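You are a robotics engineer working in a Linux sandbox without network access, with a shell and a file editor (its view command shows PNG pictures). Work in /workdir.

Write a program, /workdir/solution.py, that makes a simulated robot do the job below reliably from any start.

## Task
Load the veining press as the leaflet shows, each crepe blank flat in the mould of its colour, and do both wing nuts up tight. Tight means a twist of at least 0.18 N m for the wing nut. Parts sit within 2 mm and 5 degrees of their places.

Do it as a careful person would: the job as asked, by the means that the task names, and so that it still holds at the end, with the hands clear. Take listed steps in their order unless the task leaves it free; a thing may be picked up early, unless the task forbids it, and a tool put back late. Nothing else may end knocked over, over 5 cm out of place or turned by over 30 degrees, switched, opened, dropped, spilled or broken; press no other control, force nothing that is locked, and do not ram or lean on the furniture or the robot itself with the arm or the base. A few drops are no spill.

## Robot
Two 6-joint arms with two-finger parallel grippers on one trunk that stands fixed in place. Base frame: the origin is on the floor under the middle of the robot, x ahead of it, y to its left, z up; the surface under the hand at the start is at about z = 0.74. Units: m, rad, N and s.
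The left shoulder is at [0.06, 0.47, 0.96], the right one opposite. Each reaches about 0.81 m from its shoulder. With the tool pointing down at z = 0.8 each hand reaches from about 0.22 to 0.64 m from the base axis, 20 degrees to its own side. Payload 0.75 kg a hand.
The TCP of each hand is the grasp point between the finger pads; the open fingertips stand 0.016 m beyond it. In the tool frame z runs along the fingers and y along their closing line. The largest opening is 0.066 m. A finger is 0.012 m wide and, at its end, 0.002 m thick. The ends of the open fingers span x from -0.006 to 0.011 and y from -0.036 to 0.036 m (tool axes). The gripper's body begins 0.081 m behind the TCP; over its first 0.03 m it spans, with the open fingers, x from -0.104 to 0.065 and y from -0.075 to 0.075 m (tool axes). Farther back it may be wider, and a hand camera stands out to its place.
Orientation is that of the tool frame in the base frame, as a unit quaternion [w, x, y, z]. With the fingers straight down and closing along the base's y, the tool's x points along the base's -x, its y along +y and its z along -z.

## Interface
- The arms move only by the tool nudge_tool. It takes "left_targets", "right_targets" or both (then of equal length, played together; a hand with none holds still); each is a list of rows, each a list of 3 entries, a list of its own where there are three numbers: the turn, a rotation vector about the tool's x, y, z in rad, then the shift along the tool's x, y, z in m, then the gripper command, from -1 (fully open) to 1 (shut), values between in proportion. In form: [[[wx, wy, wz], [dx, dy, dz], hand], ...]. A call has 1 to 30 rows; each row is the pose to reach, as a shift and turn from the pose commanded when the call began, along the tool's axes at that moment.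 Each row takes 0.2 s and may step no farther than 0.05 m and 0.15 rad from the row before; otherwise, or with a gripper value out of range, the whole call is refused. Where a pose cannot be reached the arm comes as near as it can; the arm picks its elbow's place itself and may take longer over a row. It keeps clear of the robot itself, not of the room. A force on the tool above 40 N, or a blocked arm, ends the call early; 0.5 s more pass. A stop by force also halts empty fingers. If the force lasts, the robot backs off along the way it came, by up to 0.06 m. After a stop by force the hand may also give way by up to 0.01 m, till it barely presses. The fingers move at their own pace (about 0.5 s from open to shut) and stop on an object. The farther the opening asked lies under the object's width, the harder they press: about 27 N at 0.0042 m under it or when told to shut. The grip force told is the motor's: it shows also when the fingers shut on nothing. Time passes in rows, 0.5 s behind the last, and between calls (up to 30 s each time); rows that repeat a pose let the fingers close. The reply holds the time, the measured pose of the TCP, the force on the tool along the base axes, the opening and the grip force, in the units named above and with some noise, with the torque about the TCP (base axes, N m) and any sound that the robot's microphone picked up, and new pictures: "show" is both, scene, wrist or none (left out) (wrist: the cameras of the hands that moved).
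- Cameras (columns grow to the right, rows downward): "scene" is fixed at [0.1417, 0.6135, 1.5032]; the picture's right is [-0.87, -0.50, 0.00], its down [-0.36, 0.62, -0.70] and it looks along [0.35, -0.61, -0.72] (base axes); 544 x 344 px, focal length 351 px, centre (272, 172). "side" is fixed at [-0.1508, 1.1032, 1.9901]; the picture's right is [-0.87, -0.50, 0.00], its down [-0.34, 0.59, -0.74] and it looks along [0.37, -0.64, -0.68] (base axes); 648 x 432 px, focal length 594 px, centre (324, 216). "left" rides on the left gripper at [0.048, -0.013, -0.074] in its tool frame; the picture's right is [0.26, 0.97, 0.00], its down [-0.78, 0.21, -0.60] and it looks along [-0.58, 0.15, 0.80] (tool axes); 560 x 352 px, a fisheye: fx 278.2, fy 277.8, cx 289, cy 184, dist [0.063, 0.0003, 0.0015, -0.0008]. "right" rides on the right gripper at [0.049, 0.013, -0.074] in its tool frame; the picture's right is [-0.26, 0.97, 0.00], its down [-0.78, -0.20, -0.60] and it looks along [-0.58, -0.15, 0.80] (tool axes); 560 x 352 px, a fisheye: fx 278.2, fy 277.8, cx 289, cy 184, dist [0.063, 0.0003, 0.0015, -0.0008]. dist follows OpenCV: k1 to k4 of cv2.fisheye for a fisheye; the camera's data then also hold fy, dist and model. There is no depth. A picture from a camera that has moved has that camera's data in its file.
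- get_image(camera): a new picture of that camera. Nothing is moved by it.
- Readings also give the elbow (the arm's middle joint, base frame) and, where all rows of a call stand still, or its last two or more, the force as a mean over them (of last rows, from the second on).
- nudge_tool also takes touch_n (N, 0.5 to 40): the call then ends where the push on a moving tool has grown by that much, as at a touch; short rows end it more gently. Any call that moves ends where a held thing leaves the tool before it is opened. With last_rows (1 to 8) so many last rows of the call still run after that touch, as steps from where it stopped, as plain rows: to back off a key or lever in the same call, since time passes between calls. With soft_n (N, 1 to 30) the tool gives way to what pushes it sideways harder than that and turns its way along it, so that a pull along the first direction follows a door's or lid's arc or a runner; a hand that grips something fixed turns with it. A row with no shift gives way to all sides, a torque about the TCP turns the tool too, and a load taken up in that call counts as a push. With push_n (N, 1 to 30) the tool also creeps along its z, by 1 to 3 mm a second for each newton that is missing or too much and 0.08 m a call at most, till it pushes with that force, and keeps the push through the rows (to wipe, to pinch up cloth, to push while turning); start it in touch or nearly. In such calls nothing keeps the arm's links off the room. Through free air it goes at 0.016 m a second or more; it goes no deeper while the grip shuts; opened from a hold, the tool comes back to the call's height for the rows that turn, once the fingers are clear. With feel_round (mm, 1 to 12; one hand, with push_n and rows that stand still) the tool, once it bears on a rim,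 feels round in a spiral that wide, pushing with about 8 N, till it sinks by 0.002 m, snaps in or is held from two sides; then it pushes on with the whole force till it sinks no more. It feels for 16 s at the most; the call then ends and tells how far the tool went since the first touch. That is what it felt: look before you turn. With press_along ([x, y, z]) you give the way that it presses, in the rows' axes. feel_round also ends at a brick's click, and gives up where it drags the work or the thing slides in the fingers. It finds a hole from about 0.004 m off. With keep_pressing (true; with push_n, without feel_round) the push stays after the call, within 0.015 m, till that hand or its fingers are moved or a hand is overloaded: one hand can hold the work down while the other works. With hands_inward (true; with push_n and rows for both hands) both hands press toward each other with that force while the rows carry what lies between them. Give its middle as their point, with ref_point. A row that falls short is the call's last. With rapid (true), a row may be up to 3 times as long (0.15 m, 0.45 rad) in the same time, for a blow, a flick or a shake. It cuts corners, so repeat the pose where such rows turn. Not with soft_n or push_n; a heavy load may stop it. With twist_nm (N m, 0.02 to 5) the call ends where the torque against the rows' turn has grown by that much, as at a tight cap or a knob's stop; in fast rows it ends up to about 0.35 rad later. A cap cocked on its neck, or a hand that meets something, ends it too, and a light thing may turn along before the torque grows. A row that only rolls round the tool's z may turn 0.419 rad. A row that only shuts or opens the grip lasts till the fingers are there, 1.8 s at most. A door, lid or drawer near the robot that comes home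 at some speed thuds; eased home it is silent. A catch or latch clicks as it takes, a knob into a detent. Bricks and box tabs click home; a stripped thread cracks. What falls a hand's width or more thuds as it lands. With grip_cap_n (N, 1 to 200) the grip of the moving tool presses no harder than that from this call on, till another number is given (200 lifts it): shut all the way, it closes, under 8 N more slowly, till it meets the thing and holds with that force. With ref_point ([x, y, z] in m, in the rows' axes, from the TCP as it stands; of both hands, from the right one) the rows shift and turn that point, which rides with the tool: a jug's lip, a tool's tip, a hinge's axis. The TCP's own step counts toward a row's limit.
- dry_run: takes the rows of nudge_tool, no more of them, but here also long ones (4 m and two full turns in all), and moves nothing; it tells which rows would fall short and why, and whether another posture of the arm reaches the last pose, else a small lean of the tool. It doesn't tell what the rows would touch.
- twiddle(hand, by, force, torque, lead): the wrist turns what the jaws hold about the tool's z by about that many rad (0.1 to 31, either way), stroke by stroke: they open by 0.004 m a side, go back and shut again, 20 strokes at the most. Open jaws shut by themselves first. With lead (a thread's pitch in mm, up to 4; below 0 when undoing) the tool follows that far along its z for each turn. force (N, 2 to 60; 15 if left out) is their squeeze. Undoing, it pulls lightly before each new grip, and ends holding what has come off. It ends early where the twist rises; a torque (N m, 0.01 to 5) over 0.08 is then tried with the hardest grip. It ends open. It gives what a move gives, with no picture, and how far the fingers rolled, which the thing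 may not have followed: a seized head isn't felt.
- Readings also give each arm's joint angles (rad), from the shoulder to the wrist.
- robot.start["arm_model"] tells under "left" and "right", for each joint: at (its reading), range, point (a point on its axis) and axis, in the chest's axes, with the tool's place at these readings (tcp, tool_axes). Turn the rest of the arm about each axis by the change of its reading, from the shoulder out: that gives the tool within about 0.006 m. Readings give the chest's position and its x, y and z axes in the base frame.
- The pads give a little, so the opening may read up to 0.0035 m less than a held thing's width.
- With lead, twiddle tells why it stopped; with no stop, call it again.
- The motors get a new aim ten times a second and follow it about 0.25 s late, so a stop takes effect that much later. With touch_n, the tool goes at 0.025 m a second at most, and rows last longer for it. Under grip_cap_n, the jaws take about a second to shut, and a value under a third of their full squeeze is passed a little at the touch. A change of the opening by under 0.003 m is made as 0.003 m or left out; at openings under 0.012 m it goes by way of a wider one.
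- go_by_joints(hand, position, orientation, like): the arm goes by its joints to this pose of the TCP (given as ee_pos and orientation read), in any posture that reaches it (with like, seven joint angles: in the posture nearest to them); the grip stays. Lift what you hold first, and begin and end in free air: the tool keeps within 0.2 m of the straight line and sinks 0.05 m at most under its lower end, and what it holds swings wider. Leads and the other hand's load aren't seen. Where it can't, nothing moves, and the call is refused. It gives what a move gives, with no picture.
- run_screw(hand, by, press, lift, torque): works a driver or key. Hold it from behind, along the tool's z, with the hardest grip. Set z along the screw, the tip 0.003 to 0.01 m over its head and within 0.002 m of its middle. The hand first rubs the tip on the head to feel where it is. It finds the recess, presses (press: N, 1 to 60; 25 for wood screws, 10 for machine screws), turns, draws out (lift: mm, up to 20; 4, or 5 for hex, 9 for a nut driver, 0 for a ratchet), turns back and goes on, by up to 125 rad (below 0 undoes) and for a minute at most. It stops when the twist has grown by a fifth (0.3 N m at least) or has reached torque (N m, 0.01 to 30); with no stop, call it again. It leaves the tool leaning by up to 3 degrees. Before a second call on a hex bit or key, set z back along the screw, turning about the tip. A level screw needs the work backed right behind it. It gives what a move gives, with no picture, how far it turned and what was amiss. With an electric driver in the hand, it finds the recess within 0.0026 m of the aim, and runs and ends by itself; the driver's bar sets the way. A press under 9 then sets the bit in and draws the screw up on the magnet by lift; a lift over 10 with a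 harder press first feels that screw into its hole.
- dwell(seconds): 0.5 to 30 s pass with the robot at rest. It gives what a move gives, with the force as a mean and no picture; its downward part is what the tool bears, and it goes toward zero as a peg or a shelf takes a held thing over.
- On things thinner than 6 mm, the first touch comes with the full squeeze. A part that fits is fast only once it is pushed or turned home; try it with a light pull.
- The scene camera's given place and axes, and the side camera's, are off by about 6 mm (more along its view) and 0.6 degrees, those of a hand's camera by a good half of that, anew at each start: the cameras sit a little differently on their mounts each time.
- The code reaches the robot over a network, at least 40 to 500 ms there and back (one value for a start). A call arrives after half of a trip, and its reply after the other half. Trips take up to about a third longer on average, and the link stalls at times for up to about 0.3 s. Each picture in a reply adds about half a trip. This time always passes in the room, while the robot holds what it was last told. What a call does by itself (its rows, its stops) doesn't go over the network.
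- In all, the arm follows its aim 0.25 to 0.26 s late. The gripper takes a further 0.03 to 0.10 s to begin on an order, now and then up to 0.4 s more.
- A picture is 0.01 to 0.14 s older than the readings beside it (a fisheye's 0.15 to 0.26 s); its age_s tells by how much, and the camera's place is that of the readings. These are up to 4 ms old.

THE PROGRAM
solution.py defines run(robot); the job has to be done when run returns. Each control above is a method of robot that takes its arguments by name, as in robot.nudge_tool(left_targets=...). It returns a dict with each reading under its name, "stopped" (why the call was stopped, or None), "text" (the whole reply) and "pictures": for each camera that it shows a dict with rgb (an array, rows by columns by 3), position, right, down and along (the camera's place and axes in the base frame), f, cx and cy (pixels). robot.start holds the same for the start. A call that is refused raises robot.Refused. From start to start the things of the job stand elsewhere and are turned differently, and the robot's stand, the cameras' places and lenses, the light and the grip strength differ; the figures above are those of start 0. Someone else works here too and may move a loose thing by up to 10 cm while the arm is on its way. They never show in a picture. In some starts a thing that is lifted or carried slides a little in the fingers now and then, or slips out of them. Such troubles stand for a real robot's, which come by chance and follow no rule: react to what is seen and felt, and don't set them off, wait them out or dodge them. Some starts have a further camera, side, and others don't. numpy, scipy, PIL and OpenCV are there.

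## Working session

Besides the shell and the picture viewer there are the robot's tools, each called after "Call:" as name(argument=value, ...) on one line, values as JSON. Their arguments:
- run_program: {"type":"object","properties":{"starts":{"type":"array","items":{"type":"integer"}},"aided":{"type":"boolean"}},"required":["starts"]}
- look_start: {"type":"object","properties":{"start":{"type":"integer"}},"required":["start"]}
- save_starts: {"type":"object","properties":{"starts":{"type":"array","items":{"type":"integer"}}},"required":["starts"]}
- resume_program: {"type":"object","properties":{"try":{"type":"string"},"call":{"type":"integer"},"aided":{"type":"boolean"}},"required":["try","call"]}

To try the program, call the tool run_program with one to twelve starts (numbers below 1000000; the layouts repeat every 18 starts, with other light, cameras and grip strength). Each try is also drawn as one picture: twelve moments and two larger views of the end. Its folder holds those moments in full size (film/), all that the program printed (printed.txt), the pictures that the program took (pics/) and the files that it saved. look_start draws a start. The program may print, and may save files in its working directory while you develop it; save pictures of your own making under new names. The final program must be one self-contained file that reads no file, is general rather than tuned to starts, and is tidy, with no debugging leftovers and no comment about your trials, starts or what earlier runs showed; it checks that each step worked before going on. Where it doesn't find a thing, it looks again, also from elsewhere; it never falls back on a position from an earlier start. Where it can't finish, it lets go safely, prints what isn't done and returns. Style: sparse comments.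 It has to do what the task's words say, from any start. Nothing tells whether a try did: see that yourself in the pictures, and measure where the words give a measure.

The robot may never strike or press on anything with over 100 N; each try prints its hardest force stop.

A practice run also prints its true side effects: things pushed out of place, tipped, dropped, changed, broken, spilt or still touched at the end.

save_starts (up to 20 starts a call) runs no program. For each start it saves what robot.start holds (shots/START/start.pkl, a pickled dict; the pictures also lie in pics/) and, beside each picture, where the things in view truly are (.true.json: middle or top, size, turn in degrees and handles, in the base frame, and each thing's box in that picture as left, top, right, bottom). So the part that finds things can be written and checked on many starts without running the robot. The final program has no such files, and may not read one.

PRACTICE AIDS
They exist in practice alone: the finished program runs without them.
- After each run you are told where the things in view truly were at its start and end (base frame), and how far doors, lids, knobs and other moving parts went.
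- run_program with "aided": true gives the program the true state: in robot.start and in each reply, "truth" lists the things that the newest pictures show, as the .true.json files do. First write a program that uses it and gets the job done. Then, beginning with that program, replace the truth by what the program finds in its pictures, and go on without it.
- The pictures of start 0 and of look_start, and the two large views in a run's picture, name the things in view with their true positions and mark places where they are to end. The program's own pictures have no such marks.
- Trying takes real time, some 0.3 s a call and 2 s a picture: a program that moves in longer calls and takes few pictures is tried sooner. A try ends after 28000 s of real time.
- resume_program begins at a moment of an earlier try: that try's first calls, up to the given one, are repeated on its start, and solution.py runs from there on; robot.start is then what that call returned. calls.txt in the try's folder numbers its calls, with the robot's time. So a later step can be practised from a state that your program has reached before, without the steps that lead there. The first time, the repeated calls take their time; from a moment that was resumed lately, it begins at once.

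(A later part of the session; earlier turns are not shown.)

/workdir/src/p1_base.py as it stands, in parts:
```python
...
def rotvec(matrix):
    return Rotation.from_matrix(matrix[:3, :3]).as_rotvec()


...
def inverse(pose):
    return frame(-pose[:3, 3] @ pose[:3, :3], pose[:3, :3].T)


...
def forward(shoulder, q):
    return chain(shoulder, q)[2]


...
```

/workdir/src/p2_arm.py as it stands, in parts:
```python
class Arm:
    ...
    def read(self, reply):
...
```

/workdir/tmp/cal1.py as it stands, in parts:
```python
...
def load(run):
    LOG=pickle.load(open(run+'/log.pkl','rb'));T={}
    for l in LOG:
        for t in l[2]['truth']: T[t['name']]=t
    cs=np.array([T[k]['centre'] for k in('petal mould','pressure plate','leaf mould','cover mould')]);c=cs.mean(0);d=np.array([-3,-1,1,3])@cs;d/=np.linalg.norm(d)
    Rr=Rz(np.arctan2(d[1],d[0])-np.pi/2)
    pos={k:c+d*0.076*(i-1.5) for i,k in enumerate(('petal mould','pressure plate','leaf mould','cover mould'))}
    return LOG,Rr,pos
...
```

```bash
cd /workdir && cat src/p2_arm.py && cat dev/dbg.py && cat dev/vis0.py
```

```text
class Arm:
    """One arm, steered joint by joint so that sag, friction and joint offsets can be made up for."""

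    def __init__(self, robot, side):
        self.robot, self.side = robot, side
        self.sign = 1 if side == "left" else -1
        self.shoulder = np.array([0.06, 0.47 * self.sign, 0.96])
        self.joint_signs = np.array([-1, 1, 1, -1, 1, -1]) if side == "left" else np.ones(6)
        self.offsets = np.zeros(6)
        self.mount = np.eye(4)
        self.lens = np.zeros(3)
        self.table_colour = None
        self.sense = np.ones(6)
        self.trim = np.zeros((2, 6))
        self.width = WIDEST
        self.read(robot.start)
        self.goal, self.aim = self.q.copy(), self.q.copy()

    def read(self, reply):
        self.reply = reply
        w, x, y, z = reply[self.side + "_orientation"]
        told = frame(reply[self.side + "_ee_pos"], Rotation.from_quat([x, y, z, w]).as_matrix())
        q = np.delete(reply[self.side + "_joint angles"], 2) * self.joint_signs
        pose = forward(self.shoulder, q)
        weights = np.repeat([1 / 0.00006, 1 / 0.0006], 3)
        miss = np.r_[told[:3, 3] - pose[:3, 3], rotvec(told @ inverse(pose))] * weights
        j = jacobian(self.shoulder, q, pose[:3, 3]) * weights[:, None]
        self.q = q + np.linalg.solve(j.T @ j + np.eye(6) / 0.0004 ** 2, j.T @ miss)
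        self.opening = reply[self.side + "_opening"]

    @property
    def pose(self):
        return forward(self.shoulder, self.q + self.offsets)

    @property
    def target(self):
        return forward(self.shoulder, self.goal + self.offsets)

    def joints(self, pose):
        return solve_joints(self.shoulder, pose) - self.offsets

    def reaches(self, pose, margin=0.0):
        q = solve_joints(self.shoulder, pose)
        return all(np.all((LOWEST + margin < v) & (v < HIGHEST - margin)) for v in (q, q - self.offsets))

    def lag(self, q, sense):
        """How far the joints come to rest from their aim after moving the given way."""
        load = gravity_load(self.shoulder, q)
        drag = FRICTION + FRICTION_PER_LOAD * abs(load)
        return SAG * load - sense * drag + np.where(sense > 0, self.trim[0], self.trim[1])

    def send(self, aims, **options):
        """Plays joint aims as rows. Returns False if the robot ended a call early."""
        steps = []
        for aim in aims:
            last = steps[-1] if steps else self.aim
            distance, angle = apart(forward(self.shoulder, last), forward(self.shoulder, aim))
            count = int(max(distance / 0.044, angle / 0.135)) + 1
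            steps += [last + (aim - last) * (k + 1) / count for k in range(count)]
        for first in range(0, len(steps), 30):
            part = steps[first:first + 30]
            origin = inverse(forward(self.shoulder, self.aim))
            moves = [origin @ forward(self.shoulder, aim) for aim in part]
            if not self.call([(rotvec(m), m[:3, 3]) for m in moves], part[-1], **options):
                return False
        return True

    def call(self, moves, aim, **options):
        grip = float(np.clip(1 - 2 * self.width / WIDEST, -1, 1))
        rows = [[[float(v) for v in spin], [float(v) for v in shift], grip] for spin, shift in moves]
        self.read(self.robot.nudge_tool(**{self.side + "_targets": rows}, **options))
        self.aim = aim
        if self.reply["stopped"] or "out of reach" in self.reply["text"]:
            self.goal, self.aim = self.q.copy(), self.q - self.lag(self.q, 0 * self.sense)
            return False
        return True

    def follow(self, path, rest=0, **options):
        """Runs through joint readings, with each aim set ahead by the lag to be expected."""
        aims = []
        for q in path:
            self.sense = np.where(abs(q - self.goal) > 1e-4, np.sign(q - self.goal), self.sense)
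            self.goal = q
            aims.append(q - self.lag(q, self.sense))
        return self.send(aims + aims[-1:] * rest, **options)

    def learn(self):
        """After a move through free air, takes what is left of the miss for sag."""
        self.trim = np.clip(0.5 * (self.trim + self.trim.mean(0)) + self.q - self.goal, -0.03, 0.03)

    def line(self, pose, step=0.03, rest=0, **options):
        start = self.target
        distance, angle = apart(start, pose)
        count = int(max(distance / step, angle / min(0.11, 8 * step))) + 1
        return self.follow([self.joints(blend(start, pose, (k + 1) / count)) for k in range(count)], rest, **options)

    def sweep(self, q, **options):
        start = self.goal
        poses = [forward(self.shoulder, start + (q - start) * k / 8) for k in range(9)]
        distance, angle = np.sum([apart(a, b) for a, b in zip(poses, poses[1:])], 0)
        count = int(max(distance / 0.034, angle / 0.11)) + 1
        done = self.follow([start + (q - start) * (k + 1) / count for k in range(count)], **options)
        if done:
            self.learn()
        return done

    def settle(self, pose, within=0.0003, tries=8):
        """Corrects joint by joint till the tool is at the pose. Only for free air."""
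        self.goal = self.joints(pose)
        levers = np.linalg.norm(jacobian(self.shoulder, self.goal, pose[:3, 3]) * np.repeat([1, 0.07], 3)[:, None], axis=0)
        for _ in range(tries):
            distance, angle = apart(self.pose, pose)
            if distance < within and angle < 12 * within:
                return True
            miss = self.goal - self.q
            moving = abs(miss) * levers > 0.3 * within
            self.sense = np.where(moving, np.sign(miss), self.sense)
            if not self.send([np.where(moving, self.goal - self.lag(self.goal, self.sense), self.aim)]):
                return False
            for row, way in enumerate((1, -1)):
                self.trim[row] += np.where(moving & (self.sense == way), 0.8 * (self.q - self.goal), 0)
        return apart(self.pose, pose)[0] < 2 * within

    def grip(self, width, force=200):
        self.width = width
        return self.send([self.aim] * 2, grip_cap_n=force)

    def resync(self):
        """Makes the robot's commanded pose known again. Only for free air."""
        aim = self.q - self.lag(self.q, 0 * self.sense)
        pose = forward(self.shoulder, aim)
        x, y, z, w = Rotation.from_matrix(pose[:3, :3]).as_quat()
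        like = np.insert(aim * self.joint_signs, 2, 0)
        self.read(self.robot.go_by_joints(hand=self.side, position=pose[:3, 3].tolist(),
                                          orientation=[float(v) for v in (w, x, y, z)], like=like.tolist()))
        self.goal, self.aim = self.q.copy(), aim


import pickle as _pk, time as _tm
np.set_printoptions(precision=2,suppress=True,linewidth=200)
_F=open('dbg.txt','w');STORE=[]
def D(*a): print(*a,file=_F,flush=True)
def err(a,b): return np.r_[(a[:3,3]-b[:3,3])*1e3,np.degrees(rotvec(a@inverse(b)))]
def extra(o): return [l for l in o['text'].split('\n') if not l.startswith(('left_','right_','time','chest','left joints','right joints'))]
def dump(x=None): _pk.dump(STORE if x is None else x,open('log.pkl','wb'))
import numpy as np, cv2, pickle
from scipy.spatial.transform import Rotation as Rot
from scipy.ndimage import map_coordinates
def rv(v): return Rot.from_rotvec(v).as_matrix()
def log(R): return Rot.from_matrix(R).as_rotvec()
class Cam:
    def __init__(s,d):
        s.rgb=d['rgb'];s.p=np.array(d['position'],float)
        u,_,v=np.linalg.svd(np.array([d['right'],d['down'],d['along']],float).T);s.R=u@v
        s.f=np.array([d['f'],d.get('fy',d['f'])]);s.c=np.array([d['cx'],d['cy']]);s.k=d.get('dist') if d.get('model')=='fisheye' else None
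        s.h,s.w=s.rgb.shape[:2];s.img=cv2.GaussianBlur(np.sqrt(s.rgb.astype(np.float32)/255),(0,0),0.7)
        s.hsv=cv2.cvtColor(cv2.GaussianBlur(s.rgb,(0,0),1),cv2.COLOR_RGB2HSV)
        s.dark=cv2.dilate(cv2.morphologyEx((s.hsv[...,2]<55).astype(np.uint8),cv2.MORPH_OPEN,np.ones((21,21))),np.ones((9,9)))>0
    def px(s,q):
        if s.k is None: return s.c+s.f*q[...,:2]/q[...,2:]
        k=s.k;r=np.hypot(q[...,0],q[...,1]);t=np.arctan2(r,q[...,2]);t2=t*t
        return s.c+s.f*q[...,:2]*(t*(1+t2*(k[0]+t2*(k[1]+t2*(k[2]+t2*k[3]))))/np.maximum(r,1e-9))[...,None]
    def project(s,P): return s.px((P-s.p)@s.R)
    def rays(s,uv):
        x=(np.asarray(uv,float)-s.c)/s.f
        if s.k is None: d=np.concatenate([x,np.ones_like(x[...,:1])],-1);d/=np.linalg.norm(d,axis=-1,keepdims=True)
        else:
            k=s.k;rd=np.linalg.norm(x,axis=-1,keepdims=True);t=rd.copy()
            for _ in range(12): t2=t*t;t=rd/(1+t2*(k[0]+t2*(k[1]+t2*(k[2]+t2*k[3]))))
            d=np.concatenate([x*np.sin(t)/np.maximum(rd,1e-9),np.cos(t)],-1)
        return d@s.R.T
    def onz(s,uv,z): d=s.rays(uv);return s.p+d*((z-s.p[2])/d[...,2:])
    def inside(s,uv,m=3): return (uv[...,0]>m)&(uv[...,0]<s.w-1-m)&(uv[...,1]>m)&(uv[...,1]<s.h-1-m)
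    def at(s,img,uv):
        sh=uv.shape[:-1];u=uv.reshape(-1,2).astype(np.float32);n=len(u);W=1000;pad=(-n)%W
        u=np.r_[u,np.zeros((pad,2),np.float32)].reshape(-1,W,2)
        o=cv2.remap(img,u[...,0],u[...,1],cv2.INTER_LINEAR,borderMode=cv2.BORDER_CONSTANT)
        return o.reshape((-1,)+img.shape[2:])[:n].reshape(sh+img.shape[2:])
def seg(a,b,step=0.004,trim=0.002):
    a,b=np.array(a,float),np.array(b,float);l=np.linalg.norm(b-a);t=(b-a)/l
    s=np.linspace(trim,l-trim,max(2,int(l/step)));return np.c_[a+s[:,None]*t,np.tile(t,(len(s),1))]
def rect(l,w,z,step=0.004):
    c=[(l/2,w/2,z),(-l/2,w/2,z),(-l/2,-w/2,z),(l/2,-w/2,z)];return np.vstack([seg(c[i],c[(i+1)%4],step) for i in range(4)])
def circ(x,y,z,r,n=16):
    a=np.arange(n)*2*np.pi/n;return np.c_[x+r*np.cos(a),y+r*np.sin(a),np.full(n,z),-np.sin(a),np.cos(a),np.zeros(n)]
def moved(E,R,p): return np.c_[E[:,:3]@R.T+p,E[:,3:6]@R.T]
def search(cam,E,reach):
    u=cam.project(E[:,:3]);t=cam.project(E[:,:3]+1e-4*E[:,3:6])-u;t/=np.linalg.norm(t,axis=1,keepdims=True);n=np.c_[t[:,1],-t[:,0]]
    s=np.arange(-reach-1,reach+1.01,0.5)
    pr=sum(cam.at(cam.img,(u+k*t)[:,None]+s[None,:,None]*n[:,None]) for k in(-1,0,1))/3
    g=np.linalg.norm(pr[:,2:]-pr[:,:-2],axis=2);s=s[1:-1]
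    i=np.argmax((g*np.exp(-0.5*(s/reach)**2))[:,1:-1],1)+1;j=np.arange(len(u))
    a,b,c=g[j,i-1],g[j,i],g[j,i+1];off=s[i]+0.5*np.clip(0.5*(a-c)/np.minimum(a-2*b+c,-1e-6),-1,1)
    v=u+off[:,None]*n
    ok=cam.inside(u)&cam.inside(v)&(b>0.015)&(cam.at(cam.dark.astype(np.float32),v)<0.01)
    return v,n,ok,b
def fitcam(cam,E,reaches=(12,8,5,3,2,2)):
    for r in reaches:
        v,n,ok,b=search(cam,E,r);P=E[ok,:3];v=v[ok];n=n[ok]
        if ok.sum()<30: return None
        for it in range(4):
            q=(P-cam.p)@cam.R;u=cam.px(q);e=((u-v)*n).sum(1)
            J=np.stack([((cam.px(q+1e-5*d)-u)*n).sum(1)/1e-5 for d in np.eye(3)],1);J=np.c_[J,np.cross(q,J)]
            w=1/(1+(e/(0.15*r))**2);H=J.T@(J*w[:,None])
            d=-np.linalg.solve(H+np.diag([1e3]*3+[1e1]*3),J.T@(w*e))
            cam.R=cam.R@rv(-d[3:]);cam.p=cam.p-cam.R@d[:3]
    return e,ok,H
def draw(cam,E,sc=2):
    im=cv2.resize(cam.rgb[...,::-1],None,fx=sc,fy=sc,interpolation=cv2.INTER_CUBIC)
    for u in cam.project(E[:,:3]):
        if np.isfinite(u).all(): cv2.circle(im,(int(round((u[0]+.5)*sc-.5)),int(round((u[1]+.5)*sc-.5))),1,(0,0,255),-1)
    return im
```

View /workdir/start0/pics/000_scene.png

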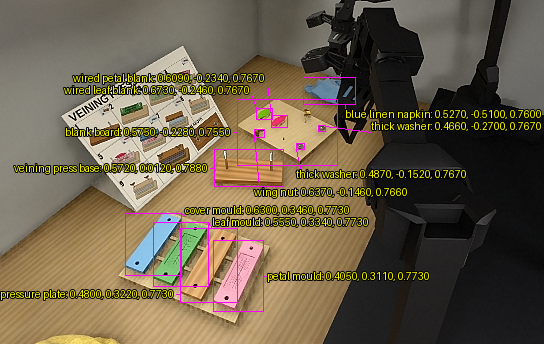

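View /workdir/tmp/m1.png

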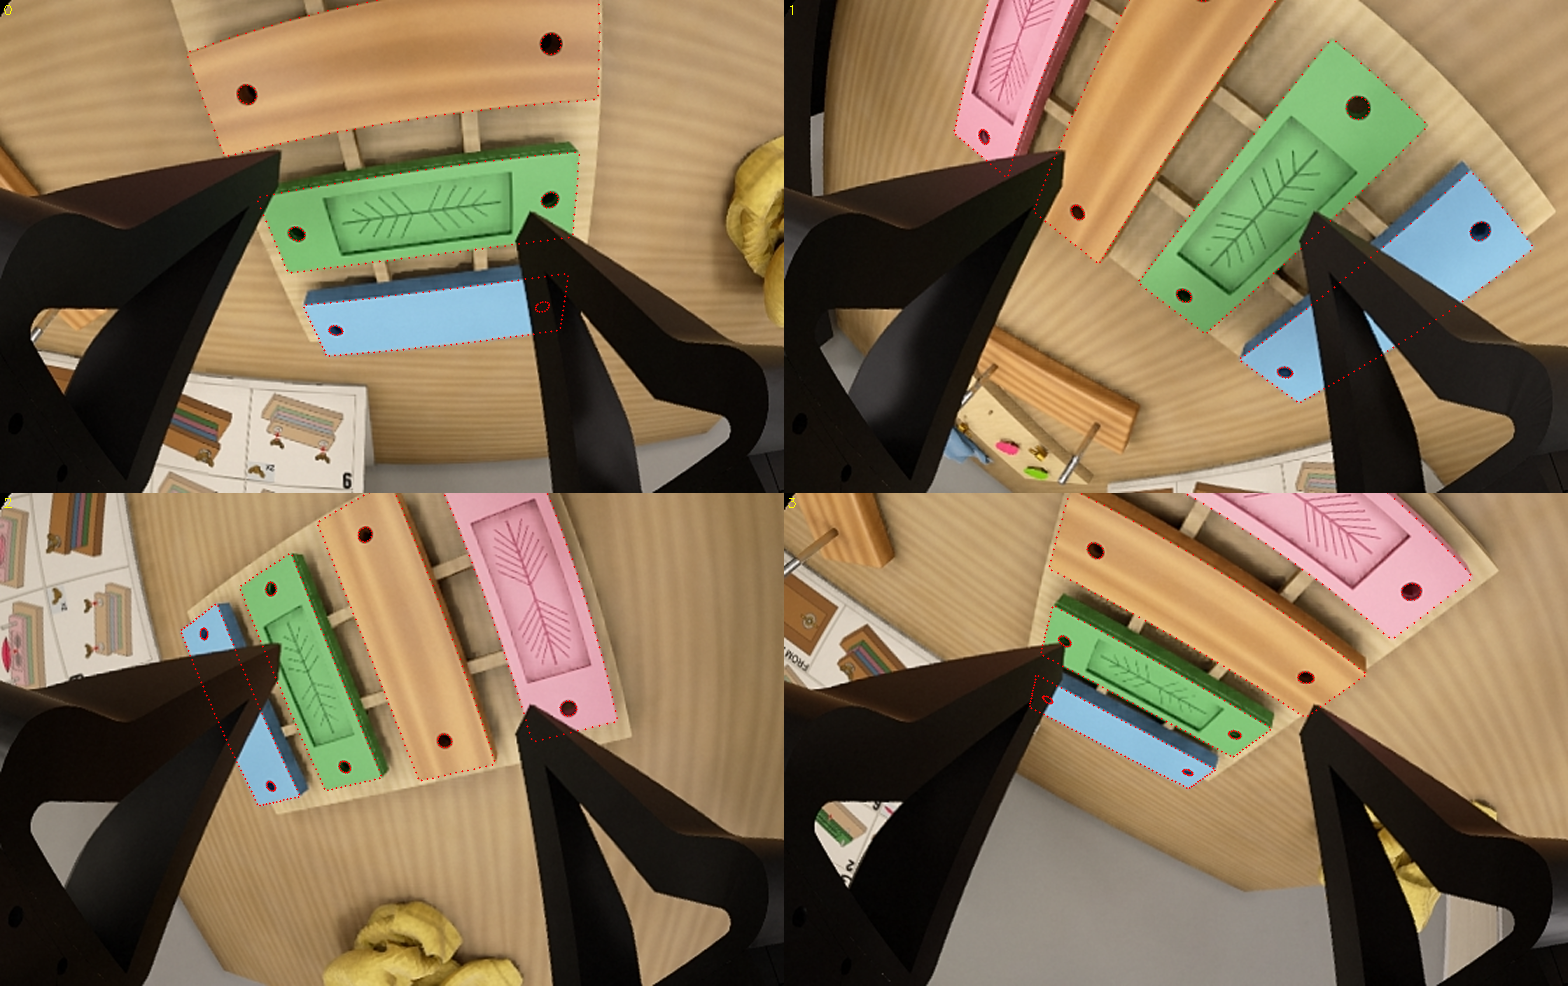

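```bash
cd /workdir && cat dev/e5.py dev/e6.py && head -80 runs/008_start0/dbg.txt && cat shots/0/pics/*scene*.true.json | head -60; ls shots/0 shots/0/pics; cat tmp/mont.py
```

```text
def run(robot):
    A=Arm(robot,'left');rng=np.random.default_rng(0)
    A.resync()
    o=A.send
    def send(aims,**k):
        r=o(aims,**k);D('      ',err(A.pose,A.target),(A.q-A.goal)*1e3,A.sense.astype(int));return r
    A.send=send
    for k in range(8):
        P=frame([0.34,0.02,0.86]+rng.uniform(-.04,.04,3)*[1,1,0.3],pointing(rng.uniform(-2.5,0.5)))
        D('sweep');A.sweep(A.joints(P));D(A.settle(P,0.0002))
        P=shifted(P,rng.uniform(-1,1,3)*0.001);D('small');D(A.settle(P,0.0002))
        P=shifted(P,[0,0,-0.05]);D('line');A.line(P,0.004)
    D('trim',A.trim*1e3)
    D('touch');P=shifted(A.target,[0,0,-0.08]);r=A.line(P,0.003,touch_n=3);D(r,A.reply['stopped'],extra(A.reply),A.pose[:3,3]*1e3,A.reply['left_contact_force'])
    A.send([A.aim]);D(A.pose[:3,3]*1e3,A.reply['left_contact_force'])
    A.line(shifted(A.target,[0,0,0.05]));A.line(shifted(A.target,[0,0,-0.01]));A.resync();A.line(shifted(A.target,[0,0,0.05]));A.line(shifted(A.target,[0,0,-0.01]))
def run(robot):
    A=Arm(robot,'left');A.resync()
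    P=frame([0.34,0.02,0.86],pointing(-1.0));A.sweep(A.joints(P));A.resync()
    def rec(tag): STORE.append((tag,A.aim.copy(),A.q.copy(),A.reply['left_ee_pos']))
    for k in range(4): A.send([A.aim]);rec('hold')
    a0=A.aim.copy()
    for j in (0,1,2,4):
        A.send([a0-0.03]);A.send([a0]*2)
        for k in range(16):
            a=a0.copy();a[j]+=0.0006*k;A.send([a]);rec('j%d'%j)
    A.send([a0-0.03]);A.send([a0]*2)
    for k in range(16):
        A.send([a0+0.0006*k]*4);rec('all4')
    A.send([a0-0.03]);A.send([a0]*2)
    for k in range(10):
        A.send([a0-0.03]);A.send([a0]*2);rec('rep')
    dump()
{"time_s": 0.0, "things": [{"name": "veining press base", "centre": [0.572, 0.012, 0.788], "size": [0.2, 0.09, 0.096], "yaw": 27.0, "tilt": 0, "foot_top_z": [0.74, 0.836], "box": [214, 149, 283, 186]}, {"name": "leaf mould", "centre": [0.555, 0.334, 0.773], "size": [0.16, 0.05, 0.014], "yaw": -81.0, "tilt": 0, "foot_top_z": [0.766, 0.78], "box": [153, 222, 208, 286]}, {"name": "wired leaf blank", "centre": [0.673, -0.246, 0.767], "size": [0.084, 0.03, 0.003], "yaw": -100.0, "tilt": 0, "foot_top_z": [0.766, 0.769], "box": [256, 108, 272, 119]}, {"name": "petal mould", "centre": [0.405, 0.311, 0.773], "size": [0.16, 0.05, 0.014], "yaw": -81.0, "tilt": 0, "foot_top_z": [0.766, 0.78], "box": [213, 240, 263, 311]}, {"name": "wired petal blank", "centre": [0.609, -0.234, 0.767], "size": [0.084, 0.03, 0.003], "yaw": -100.0, "tilt": 0, "foot_top_z": [0.766, 0.769], "box": [271, 115, 287, 127]}, {"name": "cover mould", "centre": [0.63, 0.346, 0.773], "size": [0.16, 0.05, 0.014], "yaw": -81.0, "tilt": 0, "foot_top_z": [0.766, 0.78], "box": [125, 213, 181, 275]}, {"name": "pressure plate", "centre": [0.48, 0.322, 0.773], "size": [0.176, 0.052, 0.014], "yaw": -81.0, "tilt": 0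, "foot_top_z": [0.766, 0.78], "box": [180, 228, 237, 302]}, {"name": "thick washer", "centre": [0.487, -0.152, 0.767], "size": [0.024, 0.024, 0.003], "yaw": -100.0, "tilt": 0, "foot_top_z": [0.766, 0.769], "box": [296, 143, 304, 149]}, {"name": "thick washer", "centre": [0.466, -0.27, 0.767], "size": [0.024, 0.024, 0.003], "yaw": -100.0, "tilt": 0, "foot_top_z": [0.766, 0.769], "box": [318, 125, 325, 131]}, {"name": "wing nut", "centre": [0.637, -0.146, 0.766], "size": [0.039, 0.016, 0.021], "yaw": -91.0, "tilt": 90, "foot_top_z": [0.758, 0.774], "box": [254, 129, 264, 137]}, {"name": "wing nut", "centre": [0.545, -0.324, 0.766], "size": [0.039, 0.016, 0.021], "yaw": 115.0, "tilt": 90, "foot_top_z": [0.758, 0.774]}, {"name": "blank board", "centre": [0.575, -0.228, 0.755], "size": [0.21, 0.27, 0.031], "yaw": -100.0, "tilt": 0, "foot_top_z": [0.74, 0.771], "box": [237, 99, 337, 165]}, {"name": "blue linen napkin", "centre": [0.527, -0.51, 0.76], "corners": [[0.432, -0.561, 0.753], [0.572, -0.572, 0.763], [0.643, -0.487, 0.741], [0.475, -0.452, 0.754]], "top_z": 0.799, "own_corners": [[0.514, -0.512, 0.741], [0.455, -0.566, 0.741], [0.544, -0.542, 0.787], [0.643, -0.487, 0.741]], "lies_open": 0.16, "box": [303, 77, 355, 104]}]}shots/0:
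pics
start.pkl

shots/0/pics:
000_left.json
000_left.png
000_left.true.json
000_right.json
000_right.png
000_right.true.json
000_scene.json
000_scene.png
000_scene.true.json
000_side.json
000_side.png
000_side.true.json
import sys,cv2,numpy as np
def mont(files,out,cols=3,scale=1,labels=None):
    ims=[cv2.imread(f) if isinstance(f,str) else f for f in files]
    ims=[cv2.resize(i,None,fx=scale,fy=scale,interpolation=cv2.INTER_CUBIC) for i in ims]
    h=max(i.shape[0] for i in ims);w=max(i.shape[1] for i in ims)
    rows=(len(ims)+cols-1)//cols
    M=np.zeros((rows*h,cols*w,3),np.uint8)
    for k,i in enumerate(ims):
        i=i.copy()
        lab=labels[k] if labels else (files[k][-28:] if isinstance(files[k],str) else str(k))
        cv2.putText(i,lab,(3,14),0,0.45,(0,255,255),1)
        M[k//cols*h:k//cols*h+i.shape[0],k%cols*w:k%cols*w+i.shape[1]]=i
    cv2.imwrite(out,M)
if __name__=='__main__':
    mont(sys.argv[4:],sys.argv[1],int(sys.argv[2]),float(sys.argv[3]))
```

```bash
cd /workdir && python3 -c "
import pickle,numpy as np
np.set_printoptions(precision=1,suppress=True,linewidth=200)
exec(open('src/p1_base.py').read())
S=pickle.load(open('runs/008_start0/log.pkl','rb'))
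sh=np.array([0.06,0.47,0.96])
a0=S[0][1];q0=S[0][2]
print(a0)
for t,a,q,p in S:
    P=forward(sh,q);P0=forward(sh,q0);Pa=forward(sh,a);Pa0=forward(sh,a0)
    print(t,(a-a0)*1e3,(q-q0)*1e3,'| aim',(Pa[:3,3]-Pa0[:3,3])*1e3,'got',(P[:3,3]-P0[:3,3])*1e3,rotvec(P@inverse(P0))*1e3)
"; head -30 runs/008_start0/calls.txt | cut -c1-250
```

```text
[-1.   0.7  1.1  0.   1.3 -0. ]
hold [0. 0. 0. 0. 0. 0.] [0. 0. 0. 0. 0. 0.] | aim [0. 0. 0.] got [0. 0. 0.] [0. 0. 0.]
hold [0. 0. 0. 0. 0. 0.] [ 0.   0.3 -1.2  0.   0.6  0. ] | aim [0. 0. 0.] got [ 0.1 -0.1  0.2] [-0.2 -0.2  0. ]
hold [0. 0. 0. 0. 0. 0.] [-0.   0.2 -1.4 -0.   0.6 -0. ] | aim [0. 0. 0.] got [ 0.1 -0.2  0.3] [-0.5 -0.3 -0. ]
hold [0. 0. 0. 0. 0. 0.] [ 0.   0.  -1.7  0.   0.6  0. ] | aim [0. 0. 0.] got [ 0.2 -0.3  0.5] [-0.9 -0.6  0. ]
j0 [0. 0. 0. 0. 0. 0.] [  0.6 -14.3  -3.9   0.2  -1.2  -2.6] | aim [0. 0. 0.] got [ 1.7 -2.1  8.7] [-16.3 -10.3   3.2]
j0 [0.6 0.  0.  0.  0.  0. ] [  0.7 -14.2  -3.7   0.2  -1.2  -2.6] | aim [0.3 0.2 0. ] got [ 1.8 -2.   8.6] [-16.1 -10.2   3.2]
j0 [1.2 0.  0.  0.  0.  0. ] [  0.8 -13.2  -3.3   0.    0.7  -1.7] | aim [0.5 0.3 0. ] got [ 1.5 -1.5  7.9] [-13.4  -8.3   2.5]
j0 [1.8 0.  0.  0.  0.  0. ] [  0.9 -12.7  -4.3   0.1   1.3  -1.6] | aim [0.8 0.5 0. ] got [ 1.6 -1.6  7.9] [-13.3  -8.3   2.6]
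j0 [2.4 0.  0.  0.  0.  0. ] [  0.9 -12.7  -4.3   0.1   1.3  -1.6] | aim [1.1 0.7 0. ] got [ 1.6 -1.6  7.9] [-13.3  -8.3   2.6]
j0 [3. 0. 0. 0. 0. 0.] [  1.1 -12.5  -4.4   0.1   1.1  -1.6] | aim [1.4 0.8 0. ] got [ 1.7 -1.6  7.8] [-13.3  -8.4   2.6]
j0 [3.6 0.  0.  0.  0.  0. ] [  1.  -12.4  -4.5   0.1   1.   -1.6] | aim [1.6 1.  0. ] got [ 1.7 -1.7  7.8] [-13.4  -8.5   2.6]
j0 [4.2 0.  0.  0.  0.  0. ] [  1.1 -12.3  -4.6   0.1   0.9  -1.6] | aim [1.9 1.2 0. ] got [ 1.8 -1.7  7.9] [-13.5  -8.6   2.7]
j0 [4.8 0.  0.  0.  0.  0. ] [  1.5 -12.2  -4.4  -0.2   1.   -1.5] | aim [2.2 1.4 0. ] got [ 1.8 -1.5  7.8] [-13.5  -8.1   3. ]
j0 [5.4 0.  0.  0.  0.  0. ] [  1.6 -11.8  -5.2  -0.2   1.9  -1.4] | aim [2.4 1.5 0. ] got [ 1.9 -1.5  7.7] [-12.8  -7.8   3.1]
j0 [6. 0. 0. 0. 0. 0.] [  1.6 -11.4  -5.6  -0.2   2.2  -1.4] | aim [2.7 1.7 0. ] got [ 1.9 -1.5  7.6] [-12.7  -7.7   3.1]
j0 [6.6 0.  0.  0.  0.  0. ] [  2.2 -10.3  -6.7   0.1   2.4  -1.3] | aim [3.  1.9 0. ] got [ 2.3 -1.5  7.4] [-12.4  -7.8   3.4]
j0 [7.2 0.  0.  0.  0.  0. ] [  2.3 -10.1  -6.8   0.1   2.3  -1.2] | aim [3.3 2.  0. ] got [ 2.4 -1.4  7.3] [-12.4  -7.8   3.5]
j0 [7.8 0.  0.  0.  0.  0. ] [  2.6 -10.7  -5.9  -0.1  -1.6  -2. ] | aim [3.5 2.2 0. ] got [ 2.8 -1.9  7.4] [-15.5  -9.6   4.6]
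j0 [8.4 0.  0.  0.  0.  0. ] [  3.  -10.8  -5.3  -0.2  -2.8  -1.8] | aim [3.8 2.4 0. ] got [ 3.  -1.8  7.3] [-16.2  -9.9   4.9]
j0 [9. 0. 0. 0. 0. 0.] [  3.5 -10.7  -5.1  -0.   -2.8  -1.7] | aim [4.1 2.6 0. ] got [ 3.2 -1.6  7.2] [-15.9  -9.9   5.2]
j1 [0. 0. 0. 0. 0. 0.] [ -2.2  -8.4 -23.6  -1.4   4.1  -8.7] | aim [0. 0. 0.] got [ 2.3 -6.4 11.3] [-24.5 -13.5   6.9]
j1 [0.  0.6 0.  0.  0.  0. ] [ -1.9  -8.5 -18.3  -1.4   2.6  -8.6] | aim [-0.   0.  -0.3] got [ 1.8 -5.3  9.8] [-21.3 -11.5   7.1]
j1 [0.  1.2 0.  0.  0.  0. ] [ -1.9  -8.2 -18.2  -1.4   2.5  -8.6] | aim [-0.1  0.1 -0.6] got [ 1.8 -5.3  9.6] [-21.1 -11.4   7.1]
j1 [0.  1.8 0.  0.  0.  0. ] [ -1.7  -8.3 -16.9  -1.5  -1.1  -8.5] | aim [-0.1  0.1 -1. ] got [ 2.1 -5.6  9.3] [-23.2 -12.6   7.3]
j1 [0.  2.4 0.  0.  0.  0. ] [ -1.6  -8.1 -11.8  -1.8  -2.9  -7.1] | aim [-0.1  0.2 -1.3] got [ 1.5 -4.7  7.7] [-20.3 -10.5   6. ]
j1 [0. 3. 0. 0. 0. 0.] [ -1.5  -7.9 -10.9  -1.8  -4.2  -7.1] | aim [-0.1  0.2 -1.6] got [ 1.5 -4.6  7.3] [-20.4 -10.6   6.1]
j1 [0.  3.6 0.  0.  0.  0. ] [-1.6 -8.2 -1.7 -1.6 -8.3 -7.1] | aim [-0.2  0.3 -1.9] got [ 0.6 -3.1  4.8] [-16.3  -8.3   6. ]
j1 [0.  4.2 0.  0.  0.  0. ] [-1.5 -7.9 -1.5 -1.9 -8.  -7.1] | aim [-0.2  0.3 -2.2] got [ 0.5 -3.   4.6] [-15.7  -7.6   6.1]
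j1 [0.  4.8 0.  0.  0.  0. ] [-1.5 -7.5 -1.8 -1.8 -7.7 -7. ] | aim [-0.2  0.4 -2.6] got [ 0.5 -3.   4.5] [-15.3  -7.4   6.1]
j1 [0.  5.4 0.  0.  0.  0. ] [-1.4 -7.4 -1.6 -1.8 -7.6 -7. ] | aim [-0.2  0.4 -2.9] got [ 0.5 -2.9  4.4] [-15.   -7.3   6.2]
j1 [0. 6. 0. 0. 0. 0.] [ -1.4  -7.4   0.3  -1.5 -11.6  -7. ] | aim [-0.3  0.4 -3.2] got [ 0.7 -3.1  3.9] [-16.7  -8.6   6.1]
j1 [0.  6.6 0.  0.  0.  0. ] [ -1.2  -7.3   0.6  -1.5 -11.5  -7. ] | aim [-0.3  0.5 -3.5] got [ 0.7 -2.9  3.7] [-16.2  -8.4   6.2]
j1 [0.  7.2 0.  0.  0.  0. ] [ -1.3  -7.6   2.1  -1.5 -13.6  -7. ] | aim [-0.3  0.5 -3.8] got [ 0.7 -2.9  3.5] [-17.   -8.8   6.2]
j1 [0.  7.8 0.  0.  0.  0. ] [-1.1 -3.7  0.  -1.7  2.4 -6.9] | aim [-0.4  0.6 -4.2] got [-0.8 -0.4  2. ] [-1.9  0.7  6.4]
j1 [0.  8.4 0.  0.  0.  0. ] [-0.9 -3.1 -1.6 -1.6  4.2 -6.9] | aim [-0.4  0.6 -4.5] got [-0.7 -0.4  2.1] [-1.2  1.   6.4]
j1 [0. 9. 0. 0. 0. 0.] [-0.9 -3.  -1.9 -1.6  4.  -6.9] | aim [-0.4  0.7 -4.8] got [-0.6 -0.4  2.1] [-1.5  0.9  6.5]
j2 [0. 0. 0. 0. 0. 0.] [ -0.9 -17.9   3.6  -1.3  -9.7  -6.9] | aim [0. 0. 0.] got [ 0.8 -2.6  8.4] [-21.  -11.6   6.4]
j2 [0.  0.  0.6 0.  0.  0. ] [ -0.8 -17.8   4.   -1.2  -9.6  -6.9] | aim [-0.1  0.1 -0.2] got [ 0.8 -2.5  8.3] [-20.5 -11.3   6.5]
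j2 [0.  0.  1.2 0.  0.  0. ] [ -0.8 -17.8   4.8  -1.3  -9.9  -6.9] | aim [-0.2  0.3 -0.4] got [ 0.7 -2.4  8.1] [-20.2 -11.1   6.4]
j2 [0.  0.  1.8 0.  0.  0. ] [ -0.7 -17.7   4.9  -1.5  -9.6  -6.8] | aim [-0.3  0.4 -0.5] got [ 0.6 -2.2  8. ] [-19.8 -10.6   6.6]
j2 [0.  0.  2.4 0.  0.  0. ] [ -0.4 -17.1   5.2  -1.4  -9.8  -6.8] | aim [-0.4  0.6 -0.7] got [ 0.7 -2.1  7.6] [-19.2 -10.3   6.8]
j2 [0. 0. 3. 0. 0. 0.] [ -0.4 -17.1   5.9  -1.4 -11.   -6.8] | aim [-0.4  0.7 -0.9] got [ 0.8 -2.1  7.4] [-19.6 -10.6   6.8]
j2 [0.  0.  3.6 0.  0.  0. ] [ -0.4 -17.1   6.1  -1.4 -10.9  -6.8] | aim [-0.5  0.8 -1.1] got [ 0.7 -2.   7.3] [-19.3 -10.4   6.8]
j2 [0.  0.  4.2 0.  0.  0. ] [ -0.7 -14.5   4.4  -1.5   3.9  -6.8] | aim [-0.6  1.  -1.2] got [-0.9  0.2  6.4] [-5.9 -2.   6.6]
j2 [0.  0.  4.8 0.  0.  0. ] [ -0.6 -14.3   4.1  -1.7   2.2  -6.8] | aim [-0.7  1.1 -1.4] got [-0.6 -0.2  6.4] [-7.7 -2.9  6.7]
j2 [0.  0.  5.4 0.  0.  0. ] [ -0.2 -14.1   4.   -2.    2.   -6.6] | aim [-0.8  1.3 -1.6] got [-0.5 -0.1  6.3] [-7.8 -2.6  7. ]
j2 [0. 0. 6. 0. 0. 0.] [ -0.2 -14.1   4.   -2.    2.   -6.6] | aim [-0.9  1.4 -1.8] got [-0.5 -0.1  6.3] [-7.8 -2.6  7. ]
j2 [0.  0.  6.6 0.  0.  0. ] [ -0.1 -13.9   4.3  -1.4  -2.7  -6.7] | aim [-1.   1.6 -2. ] got [ 0.1 -0.7  6.1] [-11.1  -5.3   7. ]
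j2 [0.  0.  7.2 0.  0.  0. ] [ -0.1 -13.8   4.8  -1.4  -3.1  -6.7] | aim [-1.1  1.7 -2.1] got [ 0.1 -0.7  5.9] [-11.   -5.3   7. ]
j2 [0.  0.  7.8 0.  0.  0. ] [ -0.1 -13.6   5.1  -1.4  -3.1  -6.7] | aim [-1.1  1.8 -2.3] got [-0.  -0.6  5.7] [-10.6  -5.    7. ]
j2 [0.  0.  8.4 0.  0.  0. ] [  0.  -13.6   5.4  -1.5  -5.1  -6.6] | aim [-1.2  2.  -2.5] got [ 0.2 -0.8  5.6] [-12.1  -5.8   7.1]
j2 [0. 0. 9. 0. 0. 0.] [ -0.5 -13.7   9.5  -1.5  -7.7  -6.8] | aim [-1.3  2.1 -2.7] got [-0.4 -0.4  4.5] [-10.8  -5.    6.7]
j4 [0. 0. 0. 0. 0. 0.] [ -2.4 -18.5   0.8  -1.8 -13.6 -10.9] | aim [0. 0. 0.] got [ 0.9 -4.5  9.6] [-27.6 -14.9   9.1]
j4 [0.  0.  0.  0.  0.6 0. ] [ -2.3 -18.6   1.9  -1.8 -14.4 -10.9] | aim [-0.1  0.1 -0. ] got [ 0.8 -4.3  9.3] [-27.3 -14.8   9.1]
j4 [0.  0.  0.  0.  1.2 0. ] [ -2.3 -18.4   2.7  -1.6 -13.5 -10.9] | aim [-0.1  0.2 -0. ] got [ 0.7 -4.   9. ] [-25.7 -14.    9.1]
j4 [0.  0.  0.  0.  1.8 0. ] [ -2.2 -18.3   3.1  -1.8 -11.5 -10.9] | aim [-0.2  0.3 -0. ] got [ 0.4 -3.5  8.8] [-23.6 -12.5   9.2]
j4 [0.  0.  0.  0.  2.4 0. ] [ -2.2 -17.6   2.2  -2.1 -11.  -10.9] | aim [-0.3  0.4 -0. ] got [ 0.4 -3.6  8.7] [-23.6 -12.2   9.3]
j4 [0. 0. 0. 0. 3. 0.] [ -2.2 -18.    3.5  -2.1 -11.5 -10.8] | aim [-0.3  0.5 -0. ] got [ 0.3 -3.4  8.5] [-23.1 -11.9   9.3]
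j4 [0.  0.  0.  0.  3.6 0. ] [ -2.  -17.8   3.8  -2.  -11.8  -9.4] | aim [-0.4  0.6 -0. ] got [ 0.3 -3.3  8.4] [-23.  -11.9   8. ]
j4 [0.  0.  0.  0.  4.2 0. ] [ -2.1 -17.8   4.1  -1.8 -11.1  -9.5] | aim [-0.4  0.7 -0. ] got [ 0.2 -3.1  8.2] [-22.  -11.5   7.9]
j4 [0.  0.  0.  0.  4.8 0. ] [ -2.  -17.8   4.6  -1.8 -10.9  -9.4] | aim [-0.5  0.8 -0. ] got [ 0.2 -3.   8.1] [-21.5 -11.2   7.9]
j4 [0.  0.  0.  0.  5.4 0. ] [ -1.8 -13.8   1.7  -2.1   5.9  -4.5] | aim [-0.6  0.9 -0. ] got [-1.3 -0.4  6.8] [-6.3 -1.6  3.3]
j4 [0. 0. 0. 0. 6. 0.] [ -1.7 -13.4   0.7  -2.    6.5  -4.5] | aim [-0.6  1.  -0. ] got [-1.2 -0.5  6.9] [-6.3 -1.6  3.4]
j4 [0.  0.  0.  0.  6.6 0. ] [ -1.6 -13.3   0.4  -2.2   4.2  -4.5] | aim [-0.7  1.1 -0. ] got [-0.9 -1.   6.9] [-8.6 -2.8  3.5]
j4 [0.  0.  0.  0.  7.2 0. ] [ -1.6 -13.1   0.4  -2.2   4.1  -4.5] | aim [-0.8  1.2 -0. ] got [-0.9 -1.   6.8] [-8.5 -2.8  3.5]
j4 [0.  0.  0.  0.  7.8 0. ] [ -1.5 -12.9   0.3  -2.2   3.9  -4.4] | aim [-0.8  1.3 -0. ] got [-0.8 -1.   6.7] [-8.5 -2.8  3.5]
j4 [0.  0.  0.  0.  8.4 0. ] [ -1.4 -13.    0.5  -2.1   4.   -4.4] | aim [-0.9  1.4 -0. ] got [-0.8 -0.9  6.7] [-8.3 -2.7  3.6]
j4 [0. 0. 0. 0. 9. 0.] [ -1.4 -13.1   1.1  -2.1   2.8  -4.4] | aim [-0.9  1.5 -0.1] got [-0.8 -0.9  6.6] [-8.8 -3.1  3.6]
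all4 [0. 0. 0. 0. 0. 0.] [ -2.9 -16.7  -3.3  -1.   -8.3 -12.6] | aim [0. 0. 0.] got [ 0.7 -4.5  9.8] [-24.6 -13.9   9.9]
all4 [0.6 0.6 0.6 0.6 0.6 0.6] [ -3.  -16.1  -2.9  -1.1  -8.1 -12.6] | aim [ 0.2  0.5 -0.5] got [ 0.6 -4.4  9.4] [-23.6 -13.3   9.9]
all4 [1.2 1.2 1.2 1.2 1.2 1.2] [ -2.7 -15.7  -2.6  -1.5  -7.8 -11.1] | aim [ 0.4  1.  -1. ] got [ 0.6 -4.1  9.1] [-23.  -12.5   8.8]
all4 [1.8 1.8 1.8 1.8 1.8 1.8] [ -1.6 -15.3  -1.8  -1.5  -8.3  -8.5] | aim [ 0.6  1.5 -1.5] got [ 1.  -3.7  8.6] [-22.4 -12.1   7.3]
all4 [2.4 2.4 2.4 2.4 2.4 2.4] [ -1.3 -14.9   5.5  -2.  -11.7  -7. ] | aim [ 0.8  2.1 -2. ] got [ 0.3 -2.5  6.3] [-19.   -9.5   6.3]
all4 [3. 3. 3. 3. 3. 3.] [ -1.3 -13.3   6.    5.7  -2.6  -5.6] | aim [ 1.   2.6 -2.5] got [0.4 0.1 5.3] [-5.6 -9.9  2.6]
all4 [3.6 3.6 3.6 3.6 3.6 3.6] [ -1.1 -13.    5.7   5.8  -2.9  -5.6] | aim [ 1.1  3.1 -3. ] got [0.6 0.1 5.2] [ -5.8 -10.1   2.7]
all4 [4.2 4.2 4.2 4.2 4.2 4.2] [  1.  -13.    6.1   5.2  -7.3  -4.3] | aim [ 1.3  3.6 -3.5] got [ 1.8 -0.   5.1] [ -9.4 -11.7   3.7]
all4 [4.8 4.8 4.8 4.8 4.8 4.8] [  1.  -12.7   6.7   5.2  -7.8  -4.3] | aim [ 1.5  4.1 -4. ] got [1.8 0.1 4.8] [ -9.  -11.5   3.8]
all4 [5.4 5.4 5.4 5.4 5.4 5.4] [  1.2 -10.3   7.    5.4   0.5  -4.2] | aim [ 1.7  4.7 -4.5] got [0.9 1.8 3.5] [ 0.3 -5.9  3.9]
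all4 [6. 6. 6. 6. 6. 6.] [ 2.  -9.5  6.1  5.2  1.  -4. ] | aim [ 1.9  5.2 -5. ] got [1.2 1.9 3.3] [ 0.6 -5.6  4.5]
all4 [6.6 6.6 6.6 6.6 6.6 6.6] [ 2.7 -9.8  6.9  5.  -2.8 -2.4] | aim [ 2.1  5.7 -5.5] got [1.8 1.6 3.2] [-2.3 -7.   3.6]
all4 [7.2 7.2 7.2 7.2 7.2 7.2] [ 3.4 -9.3  7.2  5.  -2.6 -2.2] | aim [ 2.2  6.2 -6. ] got [2.  2.  2.9] [-1.5 -6.6  4.1]
all4 [7.8 7.8 7.8 7.8 7.8 7.8] [ 4.2 -9.   7.3  5.3 -2.7 -2. ] | aim [ 2.4  6.7 -6.5] got [2.4 2.3 2.7] [-1.1 -6.7  4.6]
all4 [8.4 8.4 8.4 8.4 8.4 8.4] [ 4.5 -3.   6.3  5.5  5.7 -0.5] | aim [ 2.6  7.3 -7. ] got [ 1.5  4.1 -0.2] [10.4  0.3  3.4]
all4 [9. 9. 9. 9. 9. 9.] [ 4.9 -2.2  6.3  5.1  5.6 -0.3] | aim [ 2.8  7.8 -7.5] got [ 1.6  4.2 -0.6] [10.8  1.   3.7]
rep [0. 0. 0. 0. 0. 0.] [ -0.6 -20.1  -2.6  -2.1  -6.9  -3.3] | aim [0. 0. 0.] got [ 1.5 -3.8 11.4] [-26.2 -13.9   3.3]
rep [0. 0. 0. 0. 0. 0.] [ -4.  -16.2 -17.8  -1.3  -1.5  -8.7] | aim [0. 0. 0.] got [ 1.6 -7.1 13.8] [-30.8 -17.5   5.1]
rep [0. 0. 0. 0. 0. 0.] [ -4.3  -8.6 -25.3  -1.4  -0.7 -12.9] | aim [0. 0. 0.] got [ 2.1 -8.3 11.9] [-30.2 -16.9   9. ]
rep [0. 0. 0. 0. 0. 0.] [ -1.5 -13.9 -17.6  -0.1  -1.4  -9.4] | aim [0. 0. 0.] got [ 2.8 -6.  12.5] [-28.1 -17.2   7.9]
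rep [0. 0. 0. 0. 0. 0.] [ -1.5 -11.9 -25.3  -1.5   2.5  -5.9] | aim [0. 0. 0.] got [ 3.2 -7.2 13.7] [-30.3 -17.1   4.8]
rep [0. 0. 0. 0. 0. 0.] [ -0.9 -17.1 -11.7  -4.7  -2.6  -5.4] | aim [0. 0. 0.] got [ 1.7 -5.4 12.5] [-29.  -12.7   5.9]
rep [0. 0. 0. 0. 0. 0.] [ -4.3 -11.3 -18.6  -1.2  -2.8 -13. ] | aim [0. 0. 0.] got [ 1.5 -7.2 11.4] [-28.5 -16.1   9. ]
rep [0. 0. 0. 0. 0. 0.] [  1.6 -18.4  -5.   -3.1  -8.3  -2. ] | aim [0. 0. 0.] got [ 2.8 -4.  11.2] [-28.5 -14.2   4.5]
rep [0. 0. 0. 0. 0. 0.] [  1.1 -13.8 -14.9  -2.8  -6.   -3.6] | aim [0. 0. 0.] got [ 3.6 -5.7 11.7] [-30.9 -16.1   5.4]
rep [0. 0. 0. 0. 0. 0.] [ -0.   -8.7 -21.3  -1.7  -1.2  -5.9] | aim [0. 0. 0.] got [ 3.5 -6.2 10.8] [-27.5 -15.    6.4]
1 0.9 s go_by_joints
2 4.0 s nudge_tool
3 5.0 s go_by_joints
4 6.0 s nudge_tool
5 7.0 s nudge_tool
6 8.0 s nudge_tool
7 8.9 s nudge_tool
8 9.9 s nudge_tool
9 11.1 s nudge_tool
10 12.1 s nudge_tool
11 13.1 s nudge_tool
12 14.1 s nudge_tool
13 15.1 s nudge_tool
14 16.1 s nudge_tool
15 17.1 s nudge_tool
16 18.1 s nudge_tool
17 19.1 s nudge_tool
18 20.0 s nudge_tool
19 21.0 s nudge_tool
20 22.0 s nudge_tool
21 23.0 s nudge_tool
22 24.0 s nudge_tool
23 25.0 s nudge_tool
24 26.0 s nudge_tool
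25 26.9 s nudge_tool
26 27.9 s nudge_tool
27 29.1 s nudge_tool
28 30.2 s nudge_tool
29 31.1 s nudge_tool
30 32.1 s nudge_tool
```

```bash
cd /workdir && ls runs/003_start0/pics runs/004_start0/pics runs/005_start0/pics | grep png | tr '\n' ' '; python3 tmp/mont.py tmp/m2.png 3 1 $(ls runs/004_start0/pics/*right.png | head -6) $(ls runs/005_start0/pics/*left.png | head -6)
```

```text
000_left.png 000_right.png 000_scene.png 000_side.png 005_right.png 007_right.png 009_right.png 012_right.png 014_right.png 016_right.png 019_right.png 022_right.png 025_right.png 027_right.png 029_right.png 032_right.png 036_left.png 038_left.png 000_left.png 000_right.png 000_scene.png 000_side.png 005_right.png 007_right.png 009_right.png 013_right.png 015_right.png 018_right.png 020_right.png 024_right.png 026_right.png 031_left.png 034_left.png 036_left.png 038_left.png 042_left.png 044_left.png 049_right.png 052_right.png 054_right.png 055_scene.png 000_left.png 000_right.png 000_scene.png 000_side.png 025_right.png 028_right.png 030_right.png 031_scene.png 
```

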